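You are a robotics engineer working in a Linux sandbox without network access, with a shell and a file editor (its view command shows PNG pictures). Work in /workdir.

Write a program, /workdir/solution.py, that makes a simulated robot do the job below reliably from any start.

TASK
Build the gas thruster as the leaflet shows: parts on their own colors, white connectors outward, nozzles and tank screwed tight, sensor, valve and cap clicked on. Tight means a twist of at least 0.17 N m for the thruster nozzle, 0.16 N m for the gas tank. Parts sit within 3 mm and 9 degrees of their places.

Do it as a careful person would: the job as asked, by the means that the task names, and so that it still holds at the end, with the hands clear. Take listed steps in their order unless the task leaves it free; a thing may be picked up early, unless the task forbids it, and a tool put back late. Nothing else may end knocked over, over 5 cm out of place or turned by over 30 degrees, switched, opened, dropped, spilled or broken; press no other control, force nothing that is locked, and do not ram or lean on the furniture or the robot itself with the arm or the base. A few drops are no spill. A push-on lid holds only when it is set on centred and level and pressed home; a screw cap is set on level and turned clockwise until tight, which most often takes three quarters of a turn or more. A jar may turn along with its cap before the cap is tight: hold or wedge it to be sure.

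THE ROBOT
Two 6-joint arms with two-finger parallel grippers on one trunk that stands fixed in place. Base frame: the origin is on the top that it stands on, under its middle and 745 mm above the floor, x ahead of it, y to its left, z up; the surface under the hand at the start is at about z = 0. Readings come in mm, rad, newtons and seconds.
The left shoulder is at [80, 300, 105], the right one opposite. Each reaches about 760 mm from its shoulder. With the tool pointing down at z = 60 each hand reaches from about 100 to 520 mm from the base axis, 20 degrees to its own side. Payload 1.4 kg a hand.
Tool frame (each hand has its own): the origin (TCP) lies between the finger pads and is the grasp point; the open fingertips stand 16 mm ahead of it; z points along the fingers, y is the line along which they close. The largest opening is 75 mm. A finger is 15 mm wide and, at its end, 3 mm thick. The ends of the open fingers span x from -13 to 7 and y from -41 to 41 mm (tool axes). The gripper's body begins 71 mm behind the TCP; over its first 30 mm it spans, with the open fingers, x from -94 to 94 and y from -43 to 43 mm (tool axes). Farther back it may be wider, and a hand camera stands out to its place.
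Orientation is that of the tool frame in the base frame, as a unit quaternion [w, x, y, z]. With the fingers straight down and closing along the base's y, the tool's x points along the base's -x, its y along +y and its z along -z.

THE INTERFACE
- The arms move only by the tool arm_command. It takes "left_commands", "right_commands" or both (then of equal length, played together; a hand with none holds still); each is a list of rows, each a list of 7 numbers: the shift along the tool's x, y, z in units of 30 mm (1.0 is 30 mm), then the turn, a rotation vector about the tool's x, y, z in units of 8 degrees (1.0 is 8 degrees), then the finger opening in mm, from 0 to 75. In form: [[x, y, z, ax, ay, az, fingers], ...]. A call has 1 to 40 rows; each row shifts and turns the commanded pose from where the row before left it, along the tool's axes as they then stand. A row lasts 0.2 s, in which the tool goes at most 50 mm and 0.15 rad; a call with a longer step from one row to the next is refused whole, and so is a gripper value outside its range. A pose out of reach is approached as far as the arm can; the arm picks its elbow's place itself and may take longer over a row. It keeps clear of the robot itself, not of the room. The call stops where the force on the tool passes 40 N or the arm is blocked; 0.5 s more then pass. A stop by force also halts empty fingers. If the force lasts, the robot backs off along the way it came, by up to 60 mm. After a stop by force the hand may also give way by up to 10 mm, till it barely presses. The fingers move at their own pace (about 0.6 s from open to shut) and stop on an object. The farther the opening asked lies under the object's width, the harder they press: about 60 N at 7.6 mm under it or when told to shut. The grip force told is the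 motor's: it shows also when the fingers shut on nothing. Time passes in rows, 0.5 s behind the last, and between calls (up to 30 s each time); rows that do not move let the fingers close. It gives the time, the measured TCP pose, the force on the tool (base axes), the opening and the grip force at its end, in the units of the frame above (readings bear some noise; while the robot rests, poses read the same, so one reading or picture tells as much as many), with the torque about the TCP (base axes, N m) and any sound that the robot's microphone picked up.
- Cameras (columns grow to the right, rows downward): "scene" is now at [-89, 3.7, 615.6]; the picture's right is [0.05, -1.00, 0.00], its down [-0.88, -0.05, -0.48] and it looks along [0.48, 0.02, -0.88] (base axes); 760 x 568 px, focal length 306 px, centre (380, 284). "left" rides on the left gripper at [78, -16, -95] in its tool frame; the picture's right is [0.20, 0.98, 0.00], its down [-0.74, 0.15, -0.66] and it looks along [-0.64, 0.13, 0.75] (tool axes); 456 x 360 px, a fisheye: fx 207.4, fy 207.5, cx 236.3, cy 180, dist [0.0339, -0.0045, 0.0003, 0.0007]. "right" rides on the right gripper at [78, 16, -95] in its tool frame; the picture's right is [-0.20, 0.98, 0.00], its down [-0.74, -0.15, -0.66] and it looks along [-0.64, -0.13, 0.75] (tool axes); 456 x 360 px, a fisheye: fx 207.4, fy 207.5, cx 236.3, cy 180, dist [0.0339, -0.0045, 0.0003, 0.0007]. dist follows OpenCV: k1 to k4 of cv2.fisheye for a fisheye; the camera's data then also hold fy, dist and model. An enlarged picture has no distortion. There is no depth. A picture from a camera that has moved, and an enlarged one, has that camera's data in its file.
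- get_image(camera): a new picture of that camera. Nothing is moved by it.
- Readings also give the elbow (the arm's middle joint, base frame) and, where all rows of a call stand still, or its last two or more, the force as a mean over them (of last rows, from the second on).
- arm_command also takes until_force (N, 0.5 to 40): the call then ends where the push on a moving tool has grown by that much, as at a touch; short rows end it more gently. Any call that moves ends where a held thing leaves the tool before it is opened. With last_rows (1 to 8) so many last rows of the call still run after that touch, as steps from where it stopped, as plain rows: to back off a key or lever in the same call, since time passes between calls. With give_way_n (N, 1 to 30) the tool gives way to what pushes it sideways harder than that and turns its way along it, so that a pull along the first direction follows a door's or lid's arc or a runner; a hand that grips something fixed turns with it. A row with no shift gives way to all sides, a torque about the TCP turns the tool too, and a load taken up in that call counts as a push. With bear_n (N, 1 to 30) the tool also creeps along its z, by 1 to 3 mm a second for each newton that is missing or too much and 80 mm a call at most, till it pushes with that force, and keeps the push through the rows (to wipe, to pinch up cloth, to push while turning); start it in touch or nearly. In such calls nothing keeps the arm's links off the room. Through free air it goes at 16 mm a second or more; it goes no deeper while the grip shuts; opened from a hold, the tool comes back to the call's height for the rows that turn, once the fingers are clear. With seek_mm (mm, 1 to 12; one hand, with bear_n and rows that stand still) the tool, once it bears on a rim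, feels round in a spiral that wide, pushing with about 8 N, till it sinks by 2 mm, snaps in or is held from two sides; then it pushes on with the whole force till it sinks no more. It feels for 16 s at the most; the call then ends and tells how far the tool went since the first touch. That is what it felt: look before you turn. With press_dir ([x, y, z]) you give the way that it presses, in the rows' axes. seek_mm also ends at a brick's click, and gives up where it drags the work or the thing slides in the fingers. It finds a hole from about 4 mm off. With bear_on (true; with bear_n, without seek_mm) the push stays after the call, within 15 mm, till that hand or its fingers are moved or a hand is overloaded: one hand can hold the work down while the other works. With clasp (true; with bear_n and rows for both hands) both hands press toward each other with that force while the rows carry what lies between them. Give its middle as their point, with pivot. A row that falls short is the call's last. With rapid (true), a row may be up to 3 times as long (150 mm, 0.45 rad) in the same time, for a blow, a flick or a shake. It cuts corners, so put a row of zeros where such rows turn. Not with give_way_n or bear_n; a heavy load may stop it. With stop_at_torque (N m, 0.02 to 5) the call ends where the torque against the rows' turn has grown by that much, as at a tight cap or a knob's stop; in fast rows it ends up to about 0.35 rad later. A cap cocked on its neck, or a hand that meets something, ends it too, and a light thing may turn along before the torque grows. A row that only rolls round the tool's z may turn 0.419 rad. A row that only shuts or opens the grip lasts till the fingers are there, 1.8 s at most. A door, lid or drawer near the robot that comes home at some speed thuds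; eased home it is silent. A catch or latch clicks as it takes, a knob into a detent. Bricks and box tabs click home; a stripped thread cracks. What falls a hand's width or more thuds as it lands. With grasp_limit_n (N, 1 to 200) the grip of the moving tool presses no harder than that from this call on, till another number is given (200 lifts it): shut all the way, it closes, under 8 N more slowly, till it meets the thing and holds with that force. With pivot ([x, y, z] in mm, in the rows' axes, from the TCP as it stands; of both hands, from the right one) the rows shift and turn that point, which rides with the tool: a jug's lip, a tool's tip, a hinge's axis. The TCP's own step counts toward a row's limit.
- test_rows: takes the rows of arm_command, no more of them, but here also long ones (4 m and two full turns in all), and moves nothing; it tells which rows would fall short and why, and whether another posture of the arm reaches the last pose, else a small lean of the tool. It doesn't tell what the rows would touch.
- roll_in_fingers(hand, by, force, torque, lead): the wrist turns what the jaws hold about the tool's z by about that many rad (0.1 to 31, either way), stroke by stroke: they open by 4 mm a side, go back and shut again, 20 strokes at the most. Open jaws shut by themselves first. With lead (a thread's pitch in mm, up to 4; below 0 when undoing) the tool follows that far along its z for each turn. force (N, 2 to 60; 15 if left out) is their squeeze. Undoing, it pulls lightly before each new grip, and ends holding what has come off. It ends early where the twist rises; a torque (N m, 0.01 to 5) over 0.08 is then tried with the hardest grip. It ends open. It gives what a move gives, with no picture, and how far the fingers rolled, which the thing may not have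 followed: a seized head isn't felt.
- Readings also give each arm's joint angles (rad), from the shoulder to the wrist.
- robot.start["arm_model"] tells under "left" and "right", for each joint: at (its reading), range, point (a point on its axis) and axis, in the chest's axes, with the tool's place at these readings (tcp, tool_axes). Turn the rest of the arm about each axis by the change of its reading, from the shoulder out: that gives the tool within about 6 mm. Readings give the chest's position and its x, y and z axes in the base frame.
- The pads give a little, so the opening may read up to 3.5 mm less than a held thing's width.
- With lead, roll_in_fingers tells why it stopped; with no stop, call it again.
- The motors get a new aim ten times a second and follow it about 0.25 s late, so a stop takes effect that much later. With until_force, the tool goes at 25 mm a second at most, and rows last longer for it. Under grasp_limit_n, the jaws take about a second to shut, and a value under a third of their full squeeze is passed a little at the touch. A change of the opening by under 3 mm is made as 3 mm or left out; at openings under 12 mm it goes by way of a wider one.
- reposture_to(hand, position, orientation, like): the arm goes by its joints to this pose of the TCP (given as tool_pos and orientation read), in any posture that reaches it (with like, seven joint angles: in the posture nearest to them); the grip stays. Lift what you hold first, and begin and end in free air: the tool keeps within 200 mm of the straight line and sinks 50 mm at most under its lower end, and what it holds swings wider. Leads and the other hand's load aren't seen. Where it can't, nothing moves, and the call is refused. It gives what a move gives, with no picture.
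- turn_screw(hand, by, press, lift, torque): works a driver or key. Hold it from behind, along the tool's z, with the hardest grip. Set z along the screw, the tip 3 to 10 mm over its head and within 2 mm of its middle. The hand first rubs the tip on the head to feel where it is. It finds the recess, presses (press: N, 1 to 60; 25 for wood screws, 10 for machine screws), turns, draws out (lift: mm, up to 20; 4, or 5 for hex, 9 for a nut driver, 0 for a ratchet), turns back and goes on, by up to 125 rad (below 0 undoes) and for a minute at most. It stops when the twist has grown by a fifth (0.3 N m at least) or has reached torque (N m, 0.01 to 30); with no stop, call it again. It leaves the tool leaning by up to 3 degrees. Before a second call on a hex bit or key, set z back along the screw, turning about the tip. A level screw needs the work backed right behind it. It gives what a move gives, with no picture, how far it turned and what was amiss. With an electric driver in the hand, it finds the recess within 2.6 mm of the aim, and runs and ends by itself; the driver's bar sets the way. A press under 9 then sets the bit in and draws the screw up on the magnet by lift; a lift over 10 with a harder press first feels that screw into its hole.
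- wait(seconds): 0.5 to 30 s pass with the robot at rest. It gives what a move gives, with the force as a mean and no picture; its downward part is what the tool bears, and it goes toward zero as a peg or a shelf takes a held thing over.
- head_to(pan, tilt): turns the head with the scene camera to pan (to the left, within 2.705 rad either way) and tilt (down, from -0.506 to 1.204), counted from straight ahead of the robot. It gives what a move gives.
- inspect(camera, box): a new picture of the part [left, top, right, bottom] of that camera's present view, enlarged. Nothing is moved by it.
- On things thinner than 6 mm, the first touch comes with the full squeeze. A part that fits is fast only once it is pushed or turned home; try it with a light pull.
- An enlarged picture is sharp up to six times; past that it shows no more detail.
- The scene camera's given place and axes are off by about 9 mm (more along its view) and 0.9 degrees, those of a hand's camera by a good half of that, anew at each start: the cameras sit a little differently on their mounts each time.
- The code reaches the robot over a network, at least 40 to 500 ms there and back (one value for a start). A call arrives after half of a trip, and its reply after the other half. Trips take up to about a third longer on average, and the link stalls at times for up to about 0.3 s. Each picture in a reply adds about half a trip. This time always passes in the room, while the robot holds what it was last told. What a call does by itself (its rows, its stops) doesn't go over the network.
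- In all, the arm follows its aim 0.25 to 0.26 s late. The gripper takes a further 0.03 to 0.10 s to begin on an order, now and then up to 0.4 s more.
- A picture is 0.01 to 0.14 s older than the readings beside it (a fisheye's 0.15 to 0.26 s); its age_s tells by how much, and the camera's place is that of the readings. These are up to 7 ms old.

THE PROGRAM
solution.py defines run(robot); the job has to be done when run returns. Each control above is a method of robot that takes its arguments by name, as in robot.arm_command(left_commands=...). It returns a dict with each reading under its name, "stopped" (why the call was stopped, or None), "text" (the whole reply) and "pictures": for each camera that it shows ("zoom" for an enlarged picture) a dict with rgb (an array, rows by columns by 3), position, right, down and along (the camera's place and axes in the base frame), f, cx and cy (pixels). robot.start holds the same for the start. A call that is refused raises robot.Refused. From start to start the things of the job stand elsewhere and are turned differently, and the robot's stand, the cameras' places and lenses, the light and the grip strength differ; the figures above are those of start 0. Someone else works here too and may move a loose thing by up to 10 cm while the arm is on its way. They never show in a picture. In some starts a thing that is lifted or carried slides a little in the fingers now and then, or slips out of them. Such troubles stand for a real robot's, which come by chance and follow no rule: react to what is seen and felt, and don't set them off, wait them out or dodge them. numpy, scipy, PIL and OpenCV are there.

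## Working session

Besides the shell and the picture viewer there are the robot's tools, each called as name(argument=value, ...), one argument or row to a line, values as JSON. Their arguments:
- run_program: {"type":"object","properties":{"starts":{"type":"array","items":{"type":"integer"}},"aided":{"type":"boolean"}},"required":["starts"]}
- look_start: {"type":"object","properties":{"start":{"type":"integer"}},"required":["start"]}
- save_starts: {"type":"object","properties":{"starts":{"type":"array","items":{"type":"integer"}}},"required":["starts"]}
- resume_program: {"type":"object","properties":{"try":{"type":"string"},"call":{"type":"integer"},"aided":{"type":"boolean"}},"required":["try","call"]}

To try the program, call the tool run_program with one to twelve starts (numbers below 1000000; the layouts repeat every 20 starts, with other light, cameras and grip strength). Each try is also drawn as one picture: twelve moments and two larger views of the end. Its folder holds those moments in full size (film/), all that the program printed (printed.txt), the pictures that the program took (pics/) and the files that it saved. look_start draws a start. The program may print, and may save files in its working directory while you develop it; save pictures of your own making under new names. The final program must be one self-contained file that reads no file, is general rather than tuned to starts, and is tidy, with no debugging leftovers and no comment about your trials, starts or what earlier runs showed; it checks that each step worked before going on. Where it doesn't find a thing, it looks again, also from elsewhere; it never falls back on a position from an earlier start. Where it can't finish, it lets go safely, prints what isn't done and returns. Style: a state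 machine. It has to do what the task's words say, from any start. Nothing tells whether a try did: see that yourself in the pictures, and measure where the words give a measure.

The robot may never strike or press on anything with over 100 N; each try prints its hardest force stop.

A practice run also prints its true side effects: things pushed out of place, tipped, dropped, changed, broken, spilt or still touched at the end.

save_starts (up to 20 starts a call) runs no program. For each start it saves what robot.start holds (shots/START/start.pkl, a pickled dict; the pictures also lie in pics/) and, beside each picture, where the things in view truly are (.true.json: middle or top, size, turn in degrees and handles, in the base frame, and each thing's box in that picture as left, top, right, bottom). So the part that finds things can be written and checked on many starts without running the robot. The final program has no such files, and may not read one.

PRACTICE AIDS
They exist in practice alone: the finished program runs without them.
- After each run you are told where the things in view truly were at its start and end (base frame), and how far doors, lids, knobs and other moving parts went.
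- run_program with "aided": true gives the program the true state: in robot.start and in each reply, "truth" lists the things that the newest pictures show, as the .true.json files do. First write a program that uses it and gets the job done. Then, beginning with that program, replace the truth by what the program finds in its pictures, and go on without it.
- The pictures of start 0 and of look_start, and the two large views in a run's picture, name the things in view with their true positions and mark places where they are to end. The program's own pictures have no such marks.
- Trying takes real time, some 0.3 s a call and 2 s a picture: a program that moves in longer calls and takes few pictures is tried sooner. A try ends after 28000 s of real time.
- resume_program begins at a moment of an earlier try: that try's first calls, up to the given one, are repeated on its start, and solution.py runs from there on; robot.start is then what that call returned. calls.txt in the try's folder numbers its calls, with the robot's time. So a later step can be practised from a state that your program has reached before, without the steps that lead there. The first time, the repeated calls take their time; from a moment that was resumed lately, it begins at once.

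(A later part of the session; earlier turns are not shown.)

run_program(
  starts=[7,16,14],
  aided=true,
)

```text
start 7: the program crashed; ended at 630 s after 286 calls; force stops 0; side effects: none; picture: runs/014_start7/film.png
truly, at the start (base frame, mm): thruster manifold middle [400.0, 210.0, 24.0], turned 9.0 degrees; blue valve coil middle [339.0, 595.0, 12.0], turned -39.0 degrees; blue valve coil middle [411.0, 349.0, 12.0], turned -101.0 degrees; green valve coil middle [239.0, 58.0, 12.0], turned 133.0 degrees; green valve coil middle [237.0, 129.0, 12.0], turned 9.0 degrees; bronze filter middle [263.0, 400.0, 18.0], turned 20.0 degrees; heater collar middle [111.0, -36.0, 14.0], turned 104.0 degrees; thruster nozzle middle [308.0, 93.0, 17.0], turned -139.0 degrees; thruster nozzle middle [382.0, 428.0, 17.0], turned 33.0 degrees; thruster nozzle middle [141.0, 103.0, 17.0], turned 148.0 degrees; thruster nozzle middle [368.0, 59.0, 17.0], turned 124.0 degrees; gas tank middle [454.0, 24.0, 49.0], turned -134.0 degrees; pressure sensor middle [496.0, 437.0, 17.0], turned -154.0 degrees; relief valve middle [261.0, 319.0, 14.0], turned -151.0 degrees; fill port cap middle [253.0, 197.0, 10.0], turned 120.0 degrees; leaflet middle [629.0, 170.0, 133.0], turned -90.0 degrees
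truly, at the end (base frame, mm): thruster manifold middle [402.0, 211.0, 24.0], turned 9.0 degrees; blue valve coil middle [339.0, 595.0, 12.0], turned -39.0 degrees; blue valve coil middle [343.0, 157.0, 26.0], turned -171.0 degrees; green valve coil middle [239.0, 58.0, 12.0], turned 133.0 degrees; green valve coil middle [237.0, 129.0, 12.0], turned 9.0 degrees; bronze filter middle [402.0, 211.0, 32.0], turned -6.0 degrees; heater collar middle [111.0, -36.0, 14.0], turned 104.0 degrees; thruster nozzle middle [308.0, 93.0, 17.0], turned -139.0 degrees; thruster nozzle middle [382.0, 428.0, 17.0], turned 33.0 degrees; thruster nozzle middle [347.0, 158.0, 55.0], turned -168.0 degrees; thruster nozzle middle [368.0, 59.0, 17.0], turned 124.0 degrees; gas tank middle [402.0, 211.0, 63.0], turned 163.0 degrees; pressure sensor middle [496.0, 437.0, 17.0], turned -154.0 degrees; relief valve middle [261.0, 319.0, 14.0], turned -151.0 degrees; fill port cap middle [428.0, 165.0, 24.0], turned 9.0 degrees; leaflet middle [629.0, 170.0, 133.0], turned -90.0 degrees
Traceback (most recent call last):
  File "solution.py", line 1553, in run
    check(world,arm,world.manifold,25,1)
    ~~~~~^^^^^^^^^^^^^^^^^^^^^^^^^^^^^^^
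  File "solution.py", line 1427, in check
    try: f=_check(world,arm,thing,*a,**k)
           ~~~~~~^^^^^^^^^^^^^^^^^^^^^^^^
  File "solution.py", line 1311, in check
    raise Lost(f"the {thing.kind.name} is not where it was")
<run_path>.Lost: the manifold is not where it was

start 16: the program crashed; ended at 854 s after 314 calls; force stops 0; side effects: none; picture: runs/014_start16/film.png
truly, at the start (base frame, mm): thruster manifold middle [384.0, -116.0, 24.0], turned -123.0 degrees; blue valve coil middle [324.0, 51.0, 12.0], turned 19.0 degrees; blue valve coil middle [142.0, 104.0, 12.0], turned 94.0 degrees; green valve coil middle [602.0, -237.0, 12.0], turned 74.0 degrees; green valve coil middle [634.0, -283.0, 12.0], turned 42.0 degrees; bronze filter middle [181.0, -142.0, 18.0], turned 83.0 degrees; heater collar middle [486.0, -511.0, 14.0], turned 60.0 degrees; thruster nozzle middle [300.0, -259.0, 17.0], turned 128.0 degrees; thruster nozzle middle [244.0, -221.0, 17.0], turned 35.0 degrees; thruster nozzle middle [466.0, -347.0, 17.0], turned 118.0 degrees; thruster nozzle middle [366.0, -354.0, 17.0], turned 86.0 degrees; gas tank middle [519.0, -307.0, 49.0], turned 149.0 degrees; pressure sensor middle [126.0, -158.0, 17.0], turned 37.0 degrees; relief valve middle [342.0, 102.0, 14.0], turned -100.0 degrees; leaflet middle [607.0, -1.0, 133.0], turned -45.0 degrees
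truly, at the end (base frame, mm): thruster manifold middle [365.0, -112.0, 24.0], turned -134.0 degrees; blue valve coil middle [381.0, -34.0, 26.0], turned 47.0 degrees; blue valve coil middle [142.0, 104.0, 12.0], turned 94.0 degrees; green valve coil middle [602.0, -237.0, 12.0], turned 74.0 degrees; green valve coil middle [634.0, -283.0, 12.0], turned 42.0 degrees; heater collar middle [244.0, 295.0, 28.0], turned 107.0 degrees; thruster nozzle middle [377.0, -37.0, 56.0], turned 63.0 degrees; thruster nozzle middle [244.0, -221.0, 17.0], turned 35.0 degrees; thruster nozzle middle [466.0, -347.0, 17.0], turned 118.0 degrees; thruster nozzle middle [366.0, -354.0, 17.0], turned 86.0 degrees; gas tank middle [359.0, -131.0, 67.0], turned 76.0 degrees; pressure sensor middle [126.0, -158.0, 17.0], turned 37.0 degrees; relief valve middle [342.0, 102.0, 14.0], turned -100.0 degrees; fill port cap middle [539.0, -461.0, 10.0], turned 101.0 degrees; leaflet middle [607.0, -1.0, 133.0], turned -45.0 degrees
Traceback (most recent call last):
  File "solution.py", line 1558, in run
    leave(world,arm,p,seat,M,90)
    ~~~~~^^^^^^^^^^^^^^^^^^^^^^^
  File "solution.py", line 1461, in leave
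    arm.slide(shifted(arm.tool,up*UP),8,rest=2)
    ~~~~~~~~~^^^^^^^^^^^^^^^^^^^^^^^^^^^^^^^^^^
  File "solution.py", line 879, in slide
    joints, postures = self.joints, self.line(target, step)
                                    ~~~~~~~~~^^^^^^^^^^^^^^
  File "solution.py", line 869, in line
    raise Trouble(f"the {self.name} arm cannot reach that far")
<run_path>.Trouble: the right arm cannot reach that far

start 14: the program crashed; ended at 154 s after 74 calls; force stops 0; side effects: none; picture: runs/014_start14/film.png
truly, at the start (base frame, mm): thruster manifold middle [344.0, -141.0, 24.0], turned -43.0 degrees; blue valve coil middle [301.0, 77.0, 12.0], turned 60.0 degrees; blue valve coil middle [361.0, -16.0, 12.0], turned -135.0 degrees; green valve coil middle [243.0, -255.0, 12.0], turned 105.0 degrees; green valve coil middle [276.0, -376.0, 12.0], turned 150.0 degrees; bronze filter middle [144.0, -118.0, 18.0], turned 154.0 degrees; heater collar middle [509.0, -286.0, 14.0], turned -105.0 degrees; thruster nozzle middle [179.0, 227.0, 17.0], turned 5.0 degrees; thruster nozzle middle [247.0, -36.0, 17.0], turned -90.0 degrees; thruster nozzle middle [337.0, -387.0, 17.0], turned -128.0 degrees; thruster nozzle middle [380.0, -316.0, 17.0], turned 160.0 degrees; gas tank middle [604.0, -350.0, 49.0], turned -120.0 degrees; pressure sensor middle [106.0, -80.0, 17.0], turned 57.0 degrees; relief valve middle [292.0, -15.0, 14.0], turned -66.0 degrees; fill port cap middle [207.0, -59.0, 10.0], turned -38.0 degrees; leaflet middle [551.0, 40.0, 133.0], turned -49.0 degrees
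truly, at the end (base frame, mm): thruster manifold middle [344.0, -141.0, 24.0], turned -43.0 degrees; blue valve coil middle [301.0, 77.0, 12.0], turned 60.0 degrees; blue valve coil middle [266.0, -128.0, 26.0], turned 138.0 degrees; green valve coil middle [243.0, -255.0, 12.0], turned 105.0 degrees; green valve coil middle [276.0, -376.0, 12.0], turned 150.0 degrees; bronze filter middle [144.0, -118.0, 18.0], turned 154.0 degrees; heater collar middle [509.0, -286.0, 14.0], turned -105.0 degrees; thruster nozzle middle [179.0, 227.0, 17.0], turned 5.0 degrees; thruster nozzle middle [247.0, -36.0, 17.0], turned -90.0 degrees; thruster nozzle middle [349.0, -316.0, 12.0], turned -138.0 degrees; thruster nozzle middle [383.0, -317.0, 17.0], turned 162.0 degrees; gas tank middle [604.0, -350.0, 49.0], turned -120.0 degrees; pressure sensor middle [106.0, -80.0, 17.0], turned 57.0 degrees; relief valve middle [292.0, -15.0, 14.0], turned -66.0 degrees; fill port cap middle [207.0, -59.0, 10.0], turned -38.0 degrees; leaflet middle [551.0, 40.0, 133.0], turned -49.0 degrees
Traceback (most recent call last):
  File "solution.py", line 1529, in run
    r=bring(world,NOZZLE,upright(x,y,38),20,9,arm,True,tilts=(0,12))
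  File "solution.py", line 1453, in bring
    travel(world,arm,align(world,arm,seat,entry,world.manifold.frame))
    ~~~~~~^^^^^^^^^^^^^^^^^^^^^^^^^^^^^^^^^^^^^^^^^^^^^^^^^^^^^^^^^^^^
  File "solution.py", line 1280, in travel
    go(world, arm, joints[0], ignoring)
    ~~^^^^^^^^^^^^^^^^^^^^^^^^^^^^^^^^^
  File "solution.py", line 1286, in go
    arm.move(plan_path(world, arm, posture, ignoring), rest=2)
    ~~~~~~~~^^^^^^^^^^^^^^^^^^^^^^^^^^^^^^^^^^^^^^^^^^^^^^^^^^
  File "solution.py", line 860, in move
    raise Trouble(f"the {self.name} arm {stopped}")
<run_path>.Trouble: the right arm stopped in row 16 (right hand): the held thing left the tool; the commanded pose is now the measured one
```

```bash
cd /workdir; f(){ tail -n +10 $1 | grep -v "\* arm_command {[^}]*} None {}" | sed -e 's/; the commanded pose is now the measured one//' -e "s/{'stop_at_torque': 0.15}//" | cut -c1-200; }; f runs/014_start7/log.txt
```

```text
[20 34s] ==  blue coil 0 180 180 0.0
[22 37s] check left blue coil s0.88 n135 moved [-0.61  0.51  0.09] local [-0.24 -0.02  0.59 -0.53  0.14  0.29]
[30 46s] load blue coil s0.64 n65 gap 23.5 at [ 0.67 -0.7  19.05] change [ 0.91 -0.7  -0.98  0.01 -0.18 -0.33]
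[32 50s] check left manifold s1.00 n208 moved [-0.01 -0.02 -0.  ] local [-0.01 -0.27 -0.17  0.    0.01 -0.07]
[33 50s] load blue coil s0.63 n63 gap 23.5 at [ 1.27 -0.94 18.64] change [ 0.61 -0.24 -0.41  0.38  1.08  0.22]
[34 52s] slid foot [ 0.59  0.31 34.96] lean [-0.05  0.  ] yaw 0.1 F [2.1, -0.1, -0.4] T [-0.05, 0.03, -0.03] gap 23.5
[39 58s] settled foot [ 1.77 -0.38 34.71] lean [-0.29  0.02] yaw -0.1 F [0.6, -0.8, -1.0] T [0.01, -0.04, 0.0] gap 23.5
[41 61s] dither [-0.86  0.14  0.17  1.68 -3.08 -2.94] [ 0.46 -0.05 -0.05  0.12 -0.16  0.12]
[42 63s]    again [-1.68  1.91 -4.1   4.35 -0.59 -0.02] [-0.83 -0.24 -0.45 -0.12  0.06 -0.22]
[44 67s] dither2 [-0.71 -7.63  1.02 -0.38 -2.88  1.29] [-0.01  0.37 -2.04  0.31  0.31 -0.11]
[45 70s]    again [-4.68 -0.39 -2.35  1.41 -3.53 -4.89] [-0.82 -1.12  1.27 -0.09 -0.3   0.12]
[47 73s] dither [-6.28  1.22 -1.88  0.98 -2.45 -6.37] [-0.99 -1.49 -0.17  0.13 -0.06  0.01]
[48 75s]    again [-2.37  1.06 -2.74  1.19 -1.57 -2.64] [ 0.23  1.2  -0.21 -0.02  0.07  0.01]
[50 79s] dither2 [-1.7  -3.75 -0.77  1.17 -0.34 -1.81] [-0.31 -0.43 -1.31  0.1   0.18  0.01]
[51 82s]    again [-4.29 -2.28 -6.09  4.32 -4.28 -2.43] [-0.82  0.18 -0.91  0.23 -0.04 -0.11]
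[52 83s] down foot [-0.01 -0.21 33.07] lean [ 0.05 -0.01] yaw 0.0 F [0.7, -0.2, 0.5] T [0.05, -0.03, -0.01] gap 23.4
[53 86s] pressed foot [-0.09 -0.48  0.11] lean [-0.04  0.11] yaw 0.0 F [1.7, -1.5, 2.8] T [0.03, 0.03, -0.01] gap 23.4
[54 87s] opened foot [ 0.35 -0.16 -1.44] lean [-0.38  0.14] yaw 0.0 F [1.7, -1.0, 2.4] T [0.06, 0.05, 0.01] gap 32.4
[57 90s] seen 0.715161905155417 [ 0.04  0.43 -0.18 -0.66  0.89  0.31] [([341.0, 156.0, 26.0], -171.0, 0, [14.0, 38.0])]
[57 90s] ==  nozzle 0 150 0 150.0
[59 95s] check left nozzle s0.68 n124 moved [-0.62 -0.46  0.  ] local [-0.15 -0.33 -0.41 -0.08  0.06 -0.04]
[66 104s] load nozzle s0.72 n77 gap 21.4 at [-1.44 -0.46 21.01] change [-0.89 -0.34  0.3  -0.42 -0.54 -0.  ]
[68 108s] check left manifold s0.96 n260 moved [0.11 0.11 0.01] local [-0.    1.4  -0.15  0.07  0.11  0.35]
[69 108s] load nozzle s0.70 n74 gap 21.4 at [-1.35 -0.65 21.38] change [ 0.09 -0.2   0.37  0.03  0.01 -0.  ]
[70 110s] slid foot [-0.7  -1.69 10.36] lean [0.05 0.05] yaw 0.3 F [-0.2, -0.5, 1.0] T [0.06, 0.01, -0.01] gap 21.4
[75 115s] settled foot [-0.54  1.32 12.09] lean [ 0.17 -0.16] yaw -0.2 F [-0.7, 1.3, -1.5] T [0.0, -0.01, 0.03] gap 21.4
[76 117s] pressed foot [-1.22  2.08  8.48] lean [ 0.52 -0.84] yaw -0.2 F [5.1, -1.8, 5.6] T [0.05, 0.08, 0.0] gap 21.4
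[77 134s]    * arm_command {'bear_n': 5, 'press_dir': [0.026, 0.0563, 0.9981], 'seek_mm': 4} None {'the left tool went since the first touch': [0.3, -0.2, -0.1]}
[77 134s] pressed foot [-0.74  2.68  7.72] lean [-0.76 -0.07] yaw 0.2 F [0.9, 0.1, 7.3] T [0.09, 0.17, -0.05] gap 21.4
[78 135s] pressed foot [-0.71  2.67  7.71] lean [-0.91 -0.25] yaw -0.3 F [1.1, -0.1, 9.2] T [0.08, 0.14, -0.01] gap 21.4
[79 152s]    * arm_command {'bear_n': 5, 'press_dir': [-0.0005, 0.0604, 0.9982], 'seek_mm': 4} None {'the left tool went since the first touch': [0.3, 0.4, -0.1]}
[79 152s] pressed foot [-0.84  2.48  7.14] lean [-1.73 -0.53] yaw -1.1 F [-3.5, 1.9, 8.1] T [0.02, 0.04, 0.03] gap 21.4
[81 160s] turn 149 foot [-0.96  0.18  2.83] lean [ 2.07 -0.18] yaw -150.1 F [-0.3, -1.0, 8.3] T [-0.32, 0.09, 0.1] gap 21.4
[85 168s]     regrip [-0.18  0.11 -0.83  0.1   0.23 -0.12] [-0.    0.68 -1.12] 22.5 15.5s
[86 175s] turn 299 foot [2.11 0.22 5.03] lean [1.62 0.84] yaw -150.7 F [-0.9, -0.1, -0.6] T [-0.19, -0.24, 0.07] gap 22.5
[89 182s]    truth [('manifold', [400.0, 209.0, 24.0], 10.0, 0, [0.0, 47.0]), ('r nozzle', [346.0, 156.0, 59.0], -85.0, 0, [42.0, 76.0])]
[90 183s]     regrip [ 0.2  -0.18 -0.18  0.01 -0.11 -0.11] [0.17 0.57 0.01] 22.8 15.4s
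[91 189s] turn 449 foot [ 2.25 -0.33  5.83] lean [1.29 0.97] yaw -150.9 F [0.9, -2.2, 1.2] T [-0.09, -0.04, 0.08] gap 22.8
[94 196s]     regrip [ 0.    0.32 -0.91  0.1   0.12 -0.12] [-0.01  0.4  -0.83] 21.4 13.3s
[95 204s] turn 598 foot [2.71 0.45 4.54] lean [1.36 0.45] yaw -150.1 F [4.2, -4.3, 1.6] T [-0.04, -0.04, 0.08] gap 21.3
[98 211s]    truth [('manifold', [399.0, 209.0, 24.0], 10.0, 0, [0.0, 47.0]), ('r nozzle', [346.0, 155.0, 58.0], -27.0, 0, [41.0, 75.0])]
[99 212s]     regrip [-0.19  0.9  -1.23  0.08  0.47 -0.01] [-0.51  0.42 -1.23] 22.6 15.8s
[100 220s] turn 748 foot [1.68 0.71 3.57] lean [0.94 0.73] yaw -150.7 F [2.8, -2.4, 1.3] T [-0.08, 0.11, 0.07] gap 22.5
[103 228s]     regrip [-0.72  1.2  -1.17 -0.14  0.23  0.  ] [-0.22  0.31 -0.62] 22.8 15.6s
[104 235s] turn 898 foot [2.58 1.07 3.9 ] lean [1.25 0.86] yaw -150.9 F [6.5, -4.7, 1.0] T [0.17, 0.35, 0.06] gap 22.8
[107 241s]    truth [('manifold', [400.0, 209.0, 24.0], 10.0, 0, [0.0, 47.0]), ('r nozzle', [346.0, 155.0, 57.0], 33.0, 0, [40.0, 74.0])]
[108 243s]     regrip [-0.3   0.72 -0.93  0.09  0.24 -0.12] [-0.3   0.41 -1.06] 21.6 14.9s
[109 252s] turn 1048 foot [1.96 0.68 2.96] lean [1.73 0.44] yaw -150.2 F [0.7, -1.1, -0.5] T [-0.16, -0.43, 0.09] gap 21.4
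[112 259s]     regrip [-0.21  1.   -0.33 -0.02  0.23  0.11] [-0.03  0.69 -0.38] 22.6 16.6s
[113 267s] turn 1197 foot [ 2.07 -0.06  3.12] lean [1.24 0.86] yaw -150.9 F [3.8, -3.1, -0.6] T [-0.09, -0.25, 0.13] gap 22.4
[116 273s]    truth [('manifold', [399.0, 210.0, 24.0], 10.0, 0, [0.0, 47.0]), ('r nozzle', [346.0, 155.0, 56.0], 95.0, 0, [39.0, 73.0])]
[117 274s]     regrip [ 0.06  1.88 -0.9  -0.15  0.24  0.12] [-0.16  1.29 -0.2 ] 22.8 15.2s
[118 282s] turn 1347 foot [ 2.22 -0.4   3.03] lean [0.79 1.27] yaw -150.4 F [-2.2, 0.7, -1.6] T [-0.29, -0.39, 0.09] gap 22.8
[121 290s]     regrip [-0.25  1.41 -0.54 -0.25  0.   -0.11] [-0.51  1.01 -0.31] 21.4 15.2s
[122 296s]    * arm_command  stopped in row 17 (left hand): the torque grew by the amount asked {}
[122 296s] turn 1456 foot [1.69 0.43 2.47] lean [0.86 1.4 ] yaw -109.5 F [-0.9, 2.3, 0.1] T [-0.16, -0.1, -0.03] gap 21.3
[123 296s]    truth [('manifold', [400.0, 211.0, 24.0], 9.0, 0, [0.0, 47.0]), ('r nozzle', [346.0, 157.0, 55.0], -166.0, 0, [38.0, 72.0])]
[125 298s] fine 1456.6 foot [1.87 0.84 2.5 ] lean [0.84 1.18] yaw -110.1 F [1.6, -1.1, 0.5] T [-0.13, -0.16, 0.13] gap 21.3
[126 298s]    truth [('manifold', [400.0, 211.0, 24.0], 9.0, 0, [0.0, 47.0]), ('r nozzle', [346.0, 157.0, 55.0], -166.0, 0, [38.0, 72.0])]
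[127 300s] fine 1456.6 foot [1.94 0.75 2.62] lean [0.85 1.29] yaw -110.1 F [1.5, -1.4, 0.2] T [-0.14, -0.24, 0.13] gap 21.3
[128 301s] fine 1456.6 foot [1.94 0.75 2.62] lean [0.85 1.29] yaw -110.1 F [1.1, -0.3, 0.1] T [-0.14, -0.25, 0.14] gap 21.3
[129 302s] fine 1456.8 foot [1.93 0.74 2.62] lean [0.84 1.29] yaw -110.3 F [2.0, -0.1, -0.1] T [-0.09, -0.19, 0.16] gap 21.3
[130 302s]    truth [('manifold', [400.0, 211.0, 24.0], 9.0, 0, [0.0, 47.0]), ('r nozzle', [346.0, 157.0, 55.0], -166.0, 0, [38.0, 72.0])]
[131 303s] fine 1457.1 foot [1.88 0.76 2.59] lean [0.95 1.18] yaw -110.6 F [0.8, -1.0, -0.4] T [-0.16, -0.33, 0.2] gap 21.3
[132 305s] fine 1457.1 foot [1.88 0.76 2.59] lean [0.95 1.18] yaw -110.6 F [1.3, -0.8, -0.1] T [-0.13, -0.3, 0.18] gap 21.3
[133 306s] fine 1457.3 foot [1.88 1.01 2.56] lean [1.07 1.07] yaw -110.8 F [2.2, -1.8, 1.1] T [-0.1, -0.02, 0.17] gap 21.2
[134 306s]    truth [('manifold', [400.0, 211.0, 24.0], 9.0, 0, [0.0, 47.0]), ('r nozzle', [346.0, 157.0, 55.0], -167.0, 0, [38.0, 72.0])]
[135 307s] fine 1457.4 foot [1.88 1.   2.56] lean [1.06 1.07] yaw -110.8 F [3.1, -1.2, 0.0] T [-0.09, -0.09, 0.15] gap 21.2
[136 308s] fine 1457.4 foot [1.88 1.   2.56] lean [1.06 1.07] yaw -110.8 F [2.1, -0.8, 0.2] T [-0.1, -0.08, 0.14] gap 21.2
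[137 310s] fine 1457.4 foot [1.88 1.   2.56] lean [1.06 1.07] yaw -110.8 F [3.4, -0.8, 0.9] T [-0.11, -0.06, 0.1] gap 21.2
[138 310s]    truth [('manifold', [400.0, 211.0, 24.0], 9.0, 0, [0.0, 47.0]), ('r nozzle', [346.0, 157.0, 55.0], -167.0, 0, [38.0, 72.0])]
[139 311s] opened foot [2.05 1.21 2.54] lean [1.05 1.07] yaw -111.5 F [0.5, -0.5, -0.6] T [0.0, 0.03, 0.07] gap 32.2
[142 314s] seen 0.8093281147691576 [ 0.24  1.68 -0.33  0.14 -0.05 -0.  ] [([346.0, 157.0, 55.0], -167.0, 0, [38.0, 72.0])]
[143 314s] check left manifold s0.89 n546 moved [ 0.07  0.1  -0.07] local [0.07 1.39 0.41 0.04 0.08 0.27]
[143 314s] ==  cap 0 270 270 0.0
[145 320s] check left cap s0.88 n92 moved [0.23 0.23 0.  ] local [-0.14 -0.13  0.72 -0.03 -0.08  0.01]
[151 327s] load cap s0.94 n55 gap 16.9 at [ 0.08 -0.71 18.82] change [ 0.51 -0.6  -0.66 -0.19 -0.03 -0.  ]
[153 333s] check left manifold s0.87 n512 moved [-0.02  0.01 -0.  ] local [ 0.05  0.2  -0.26  0.03 -0.04  0.07]
[154 333s] load cap s0.95 n57 gap 16.9 at [-0.01 -0.7  18.92] change [-0.09  0.    0.1  -0.02  0.14 -0.  ]
[155 335s] slid foot [-0.96  0.07 10.26] lean [ 0.15 -0.01] yaw 0.0 F [-6.7, 3.7, -1.6] T [0.01, -0.03, 0.01] gap 16.9
[160 340s] settled foot [-0.25  0.69 11.94] lean [0.09 0.08] yaw 0.1 F [-2.5, 0.9, -0.2] T [-0.01, -0.03, -0.05] gap 16.9
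[161 342s] pressed 5 foot [0.9  1.25 0.72] lean [-0.23  0.12] yaw 0.2 F [0.4, -0.9, 5.2] T [-0.06, 0.12, 0.01] gap 16.9
[162 344s]    * arm_command {'bear_n': 16, 'press_dir': [0.0513, -0.0261, 0.9983]} None {'heard': 'snap'}
[162 344s] pressed 16 foot [ 0.91  1.29 -1.83] lean [-0.9   0.01] yaw 0.2 F [3.0, -2.9, 14.6] T [0.04, 0.39, -0.02] gap 16.9
[163 347s] pressed 22 foot [ 0.84  1.33 -2.96] lean [-1.69  0.24] yaw 0.2 F [0.8, -1.0, 19.9] T [0.11, 0.65, -0.05] gap 16.9
[164 349s] pressed 28 foot [ 1.02  1.02 -4.35] lean [-2.43  0.23] yaw 0.0 F [-1.5, -1.0, 25.5] T [0.11, 0.72, -0.03] gap 17.0
[165 351s] opened foot [ 4.62  0.74 -4.71] lean [-3.54  0.33] yaw 0.0 F [-2.8, -1.6, 26.5] T [0.12, 0.67, 0.03] gap 26.1
[168 354s] seen 0.8808423111602819 [ 0.79  1.51  0.65  0.39  0.04 -0.  ] [([427.0, 165.0, 24.0], 10.0, 0, [14.0, 33.0])]
[168 354s] ==  filter 0 15 0 0.0
[170 358s] check left filter s0.80 n62 moved [-0.37  0.05  0.  ] local [-0.25 -0.08  0.25 -0.06  0.   -0.05]
[178 367s] load filter s0.82 n28 gap 10.7 at [ 0.34 -0.47 36.18] change [ 0.37 -0.46  0.25 -0.04  0.25 -0.  ]
[180 371s] check left manifold s0.90 n516 moved [-0.02  0.04  0.  ] local [ 0.19  0.27 -0.06 -0.   -0.13  0.12]
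[181 371s] load filter s0.94 n33 gap 10.7 at [ 0.57 -0.58 35.65] change [ 0.23 -0.11 -0.53 -0.03 -0.07 -0.  ]
[182 373s] slid foot [-0.19 -0.27 16.22] lean [ 0.07 -0.24] yaw -0.0 F [0.1, 1.1, 0.8] T [-0.01, -0.01, -0.04] gap 10.7
[187 378s] settled foot [-0.11 -1.58 17.5 ] lean [0.13 0.12] yaw -0.1 F [-0.8, 0.5, -1.5] T [-0.04, -0.03, 0.02] gap 10.7
[188 380s] pressed foot [0.92 0.12 0.58] lean [-0.41 -0.07] yaw -0.3 F [4.6, -1.6, 1.8] T [0.05, 0.08, 0.06] gap 10.7
[189 381s] opened foot [ 0.54 -1.62 -0.44] lean [-0.34  0.16] yaw -0.4 F [0.8, -0.6, 1.1] T [0.06, 0.01, 0.05] gap 20.7
[192 384s] seen 0.9387755102040817 [ 0.69  0.41 -0.38 -0.41  0.68 -0.  ] [([400.0, 211.0, 32.0], -5.0, 0, [14.0, 50.0])]
[192 384s] ==  tank 24 105 30 150.0
[194 387s] check left tank s0.88 n221 moved [ 0.53 -0.31 -0.  ] local [-0.85  0.27  2.03  0.19  0.54 -0.03]
[204 400s] load tank s0.82 n163 gap 46.8 at [23.49 -0.93 56.91] change [ 1.   -0.81 -2.23  0.53  1.6  -0.  ]
[206 404s] check left manifold s0.85 n472 moved [0.05 0.15 0.05] local [ 1.09  1.68  0.17  0.08 -0.22  0.32]
[207 404s] load tank s0.66 n131 gap 46.8 at [23.5  -0.99 56.36] change [ 0.01 -0.06 -0.55  0.07 -0.19 -0.  ]
[208 406s] slid foot [-1.79 -0.47 37.85] lean [ 0.24 -0.07] yaw 0.2 F [2.0, -0.6, -1.6] T [0.0, 0.01, -0.07] gap 46.8
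[213 412s] settled foot [-0.54  1.1  37.11] lean [0.16 0.09] yaw 0.0 F [1.6, -1.0, -1.3] T [0.01, 0.0, 0.03] gap 46.8
[214 416s] pressed foot [ 0.95  1.92 16.29] lean [-0.43 -0.43] yaw -0.2 F [3.5, -1.7, 5.4] T [-0.08, 0.3, 0.04] gap 46.8
[215 433s]    * arm_command {'bear_n': 5, 'press_dir': [0.4353, 0.0395, 0.8994], 'seek_mm': 4} None {'the left tool went since the first touch': [0.5, 1.3, -0.2]}
[215 433s] pressed foot [ 1.21  3.52 14.94] lean [-0.87 -1.47] yaw -0.9 F [-4.6, 1.8, 7.9] T [0.06, 0.35, -0.04] gap 46.8
[216 436s] pressed foot [ 1.1   3.98 14.96] lean [-0.78 -1.48] yaw -0.8 F [-3.8, 1.3, 7.9] T [0.04, 0.34, -0.06] gap 46.8
[217 453s]    * arm_command {'bear_n': 5, 'press_dir': [0.4507, 0.0497, 0.8913], 'seek_mm': 4} None {'the left tool went since the first touch': [0.3, 0.1, 0.2]}
[217 453s] pressed foot [ 1.7   5.   15.71] lean [-1.   -2.96] yaw 0.4 F [1.2, 0.3, 7.8] T [0.08, 0.32, -0.06] gap 46.7
[219 462s] turn 149 foot [-0.14 -2.41 14.64] lean [-1.49  2.32] yaw -148.7 F [-4.3, 3.1, 7.0] T [0.0, 0.01, 0.08] gap 46.7
[223 471s]     regrip [-0.19 -0.57 -0.08  0.03  0.   -0.11] [-0.5   0.11 -0.34] 47.3 17.7s
[224 478s] turn 300 foot [ 2.97 -5.3  14.4 ] lean [-1.04  3.15] yaw -150.3 F [-4.3, 0.4, -0.6] T [-0.03, -0.32, 0.04] gap 47.2
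[227 484s]    truth [('manifold', [401.0, 211.0, 24.0], 9.0, 0, [0.0, 47.0]), ('gas tank', [401.0, 211.0, 69.0], 3.0, 0, [20.0, 118.0])]
[228 485s]     regrip [-0.3   0.03 -0.44  0.   -0.   -0.  ] [-0.21  0.51 -0.71] 46.9 14.6s
[229 492s] turn 450 foot [ 3.35 -5.74 13.25] lean [-0.82  3.31] yaw -150.2 F [-6.4, -0.6, 0.4] T [-0.12, -0.18, 0.03] gap 46.9
[232 500s]     regrip [ 0.38  0.13 -0.83  0.06 -0.09 -0.11] [ 0.18  0.32 -0.83] 46.9 14.9s
[233 508s] turn 600 foot [ 4.18 -6.21 12.92] lean [-1.28  3.48] yaw -150.0 F [2.6, -0.4, -0.5] T [-0.03, -0.22, 0.01] gap 46.7
[236 514s]    truth [('manifold', [401.0, 211.0, 24.0], 9.0, 0, [0.0, 47.0]), ('gas tank', [401.0, 211.0, 67.0], 62.0, 0, [18.0, 116.0])]
[237 516s]     regrip [ 0.47  0.2  -0.01 -0.13  0.11 -0.15] [0.31 0.03 0.07] 47.3 15.5s
[238 522s] turn 750 foot [ 3.43 -4.24 12.88] lean [-1.49  3.05] yaw -149.4 F [1.5, 0.0, 1.5] T [-0.05, 0.05, 0.02] gap 47.2
[241 530s]     regrip [ 0.08 -0.34 -1.09 -0.08 -0.03 -0.13] [ 0.01  0.05 -0.7 ] 47.1 14.1s
[242 538s] turn 901 foot [ 2.89 -4.83 11.35] lean [-1.28  3.22] yaw -149.3 F [1.1, -0.7, 0.8] T [0.07, 0.2, 0.06] gap 46.9
[245 544s]    truth [('manifold', [401.0, 211.0, 24.0], 9.0, 0, [0.0, 47.0]), ('gas tank', [401.0, 211.0, 66.0], 122.0, 0, [17.0, 115.0])]
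[246 545s]     regrip [ 0.2  -0.04 -0.71  0.09 -0.01  0.16] [ 0.1   0.16 -0.58] 46.7 15.6s
[247 553s] turn 1051 foot [ 3.07 -4.81 10.82] lean [-1.48  3.52] yaw -149.6 F [2.5, 0.4, -0.7] T [-0.02, -0.28, 0.11] gap 46.5
[250 560s]     regrip [ 0.58  0.15 -0.43  0.08 -0.24  0.02] [ 0.58  0.06 -0.53] 47.3 14.8s
[251 568s] turn 1201 foot [ 3.46 -4.91 10.23] lean [-1.64  3.61] yaw -149.7 F [-3.9, -0.7, -0.1] T [0.01, 0.15, 0.05] gap 47.2
[254 574s]    truth [('manifold', [401.0, 211.0, 24.0], 9.0, 0, [0.0, 47.0]), ('gas tank', [401.0, 211.0, 65.0], -180.0, 0, [16.0, 114.0])]
[255 576s]     regrip [ 0.47  0.94 -0.77  0.14 -0.06  0.01] [ 0.66  0.83 -0.7 ] 47.2 15.9s
[256 583s] turn 1351 foot [ 3.64 -5.49  9.74] lean [-1.02  3.41] yaw -149.9 F [4.0, 0.4, 0.2] T [0.06, 0.03, 0.1] gap 47.1
[259 590s]     regrip [ 0.27  0.37 -1.16  0.03 -0.1  -0.01] [ 0.36  0.66 -1.06] 46.7 14.3s
[260 598s] turn 1501 foot [ 3.15 -5.    8.42] lean [-1.22  3.44] yaw -149.5 F [-4.2, -0.5, 0.2] T [0.11, -0.05, 0.07] gap 46.5
[263 604s]    truth [('manifold', [401.0, 211.0, 24.0], 9.0, 0, [0.0, 47.0]), ('gas tank', [401.0, 211.0, 64.0], -120.0, 0, [15.0, 113.0])]
[264 606s]     regrip [ 0.17  0.68 -1.9   0.1   0.04  0.02] [-0.21  0.21 -1.88] 47.2 15.9s
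[265 611s]    * arm_command  stopped in row 12 (left hand): the torque grew by the amount asked {}
[265 611s] turn 1575 foot [4.85 1.97 7.69] lean [-3.35 -0.35] yaw -74.0 F [3.5, -0.5, 2.0] T [0.15, 0.09, -0.21] gap 47.1
[266 611s]    truth [('manifold', [402.0, 211.0, 24.0], 9.0, 0, [0.0, 47.0]), ('gas tank', [402.0, 211.0, 63.0], 165.0, 0, [14.0, 112.0])]
[268 613s] fine 1575.7 foot [4.77 2.02 7.5 ] lean [-3.46 -0.24] yaw -74.5 F [-2.3, -0.3, -0.3] T [0.03, -0.18, 0.19] gap 47.1
[269 613s]    truth [('manifold', [402.0, 211.0, 24.0], 9.0, 0, [0.0, 47.0]), ('gas tank', [402.0, 211.0, 63.0], 165.0, 0, [14.0, 112.0])]
[270 614s] fine 1575.9 foot [4.58 2.13 7.5 ] lean [-3.45 -0.28] yaw -74.7 F [-0.9, -0.6, 0.4] T [0.12, 0.06, 0.26] gap 47.1
[271 615s] fine 1576.4 foot [4.4  2.27 7.4 ] lean [-3.48 -0.25] yaw -75.2 F [-2.6, -0.8, 0.1] T [0.09, -0.18, 0.24] gap 47.1
[272 617s] fine 1576.9 foot [4.35 2.13 7.32] lean [-3.43 -0.15] yaw -75.7 F [-3.1, -0.6, 0.3] T [0.09, -0.22, 0.2] gap 47.1
[273 617s]    truth [('manifold', [402.0, 211.0, 24.0], 9.0, 0, [0.0, 47.0]), ('gas tank', [402.0, 211.0, 63.0], 163.0, 0, [14.0, 112.0])]
[274 618s] fine 1577.4 foot [4.27 2.31 7.32] lean [-3.39 -0.22] yaw -76.2 F [-3.4, -0.9, 0.0] T [0.1, -0.21, 0.26] gap 47.1
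[275 619s] fine 1577.7 foot [4.32 2.03 7.44] lean [-3.38 -0.1 ] yaw -76.5 F [-1.6, 0.0, 0.9] T [0.02, -0.02, 0.23] gap 47.1
[276 620s] fine 1577.7 foot [4.32 2.03 7.44] lean [-3.38 -0.1 ] yaw -76.5 F [-1.8, -0.9, 0.2] T [0.12, -0.09, 0.24] gap 47.1
[277 620s]    truth [('manifold', [402.0, 211.0, 24.0], 9.0, 0, [0.0, 47.0]), ('gas tank', [402.0, 211.0, 63.0], 163.0, 0, [14.0, 112.0])]
[278 622s] fine 1577.7 foot [4.32 2.03 7.44] lean [-3.38 -0.1 ] yaw -76.5 F [-2.9, -1.0, -1.1] T [0.17, -0.13, 0.28] gap 47.1
[279 623s] fine 1577.7 foot [4.32 2.03 7.44] lean [-3.38 -0.1 ] yaw -76.5 F [-2.3, -1.3, 0.2] T [0.17, -0.2, 0.29] gap 47.1
[280 624s] fine 1577.7 foot [4.32 2.03 7.44] lean [-3.38 -0.1 ] yaw -76.5 F [-2.3, -0.7, 0.0] T [0.19, -0.17, 0.28] gap 47.1
[281 624s]    truth [('manifold', [402.0, 211.0, 24.0], 9.0, 0, [0.0, 47.0]), ('gas tank', [402.0, 211.0, 63.0], 163.0, 0, [14.0, 112.0])]
[282 626s] opened foot [4.48 2.13 7.42] lean [-3.37 -0.31] yaw -77.4 F [-1.7, -0.5, -1.3] T [0.04, -0.01, 0.1] gap 56.2
[285 629s] seen 0.768163109913537 [-1.06  3.04  1.06  1.51  3.14 -0.  ] [([402.0, 211.0, 63.0], 163.0, 0, [14.0, 112.0])]
[286 629s] check FAILED manifold the manifold is not where it was
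```

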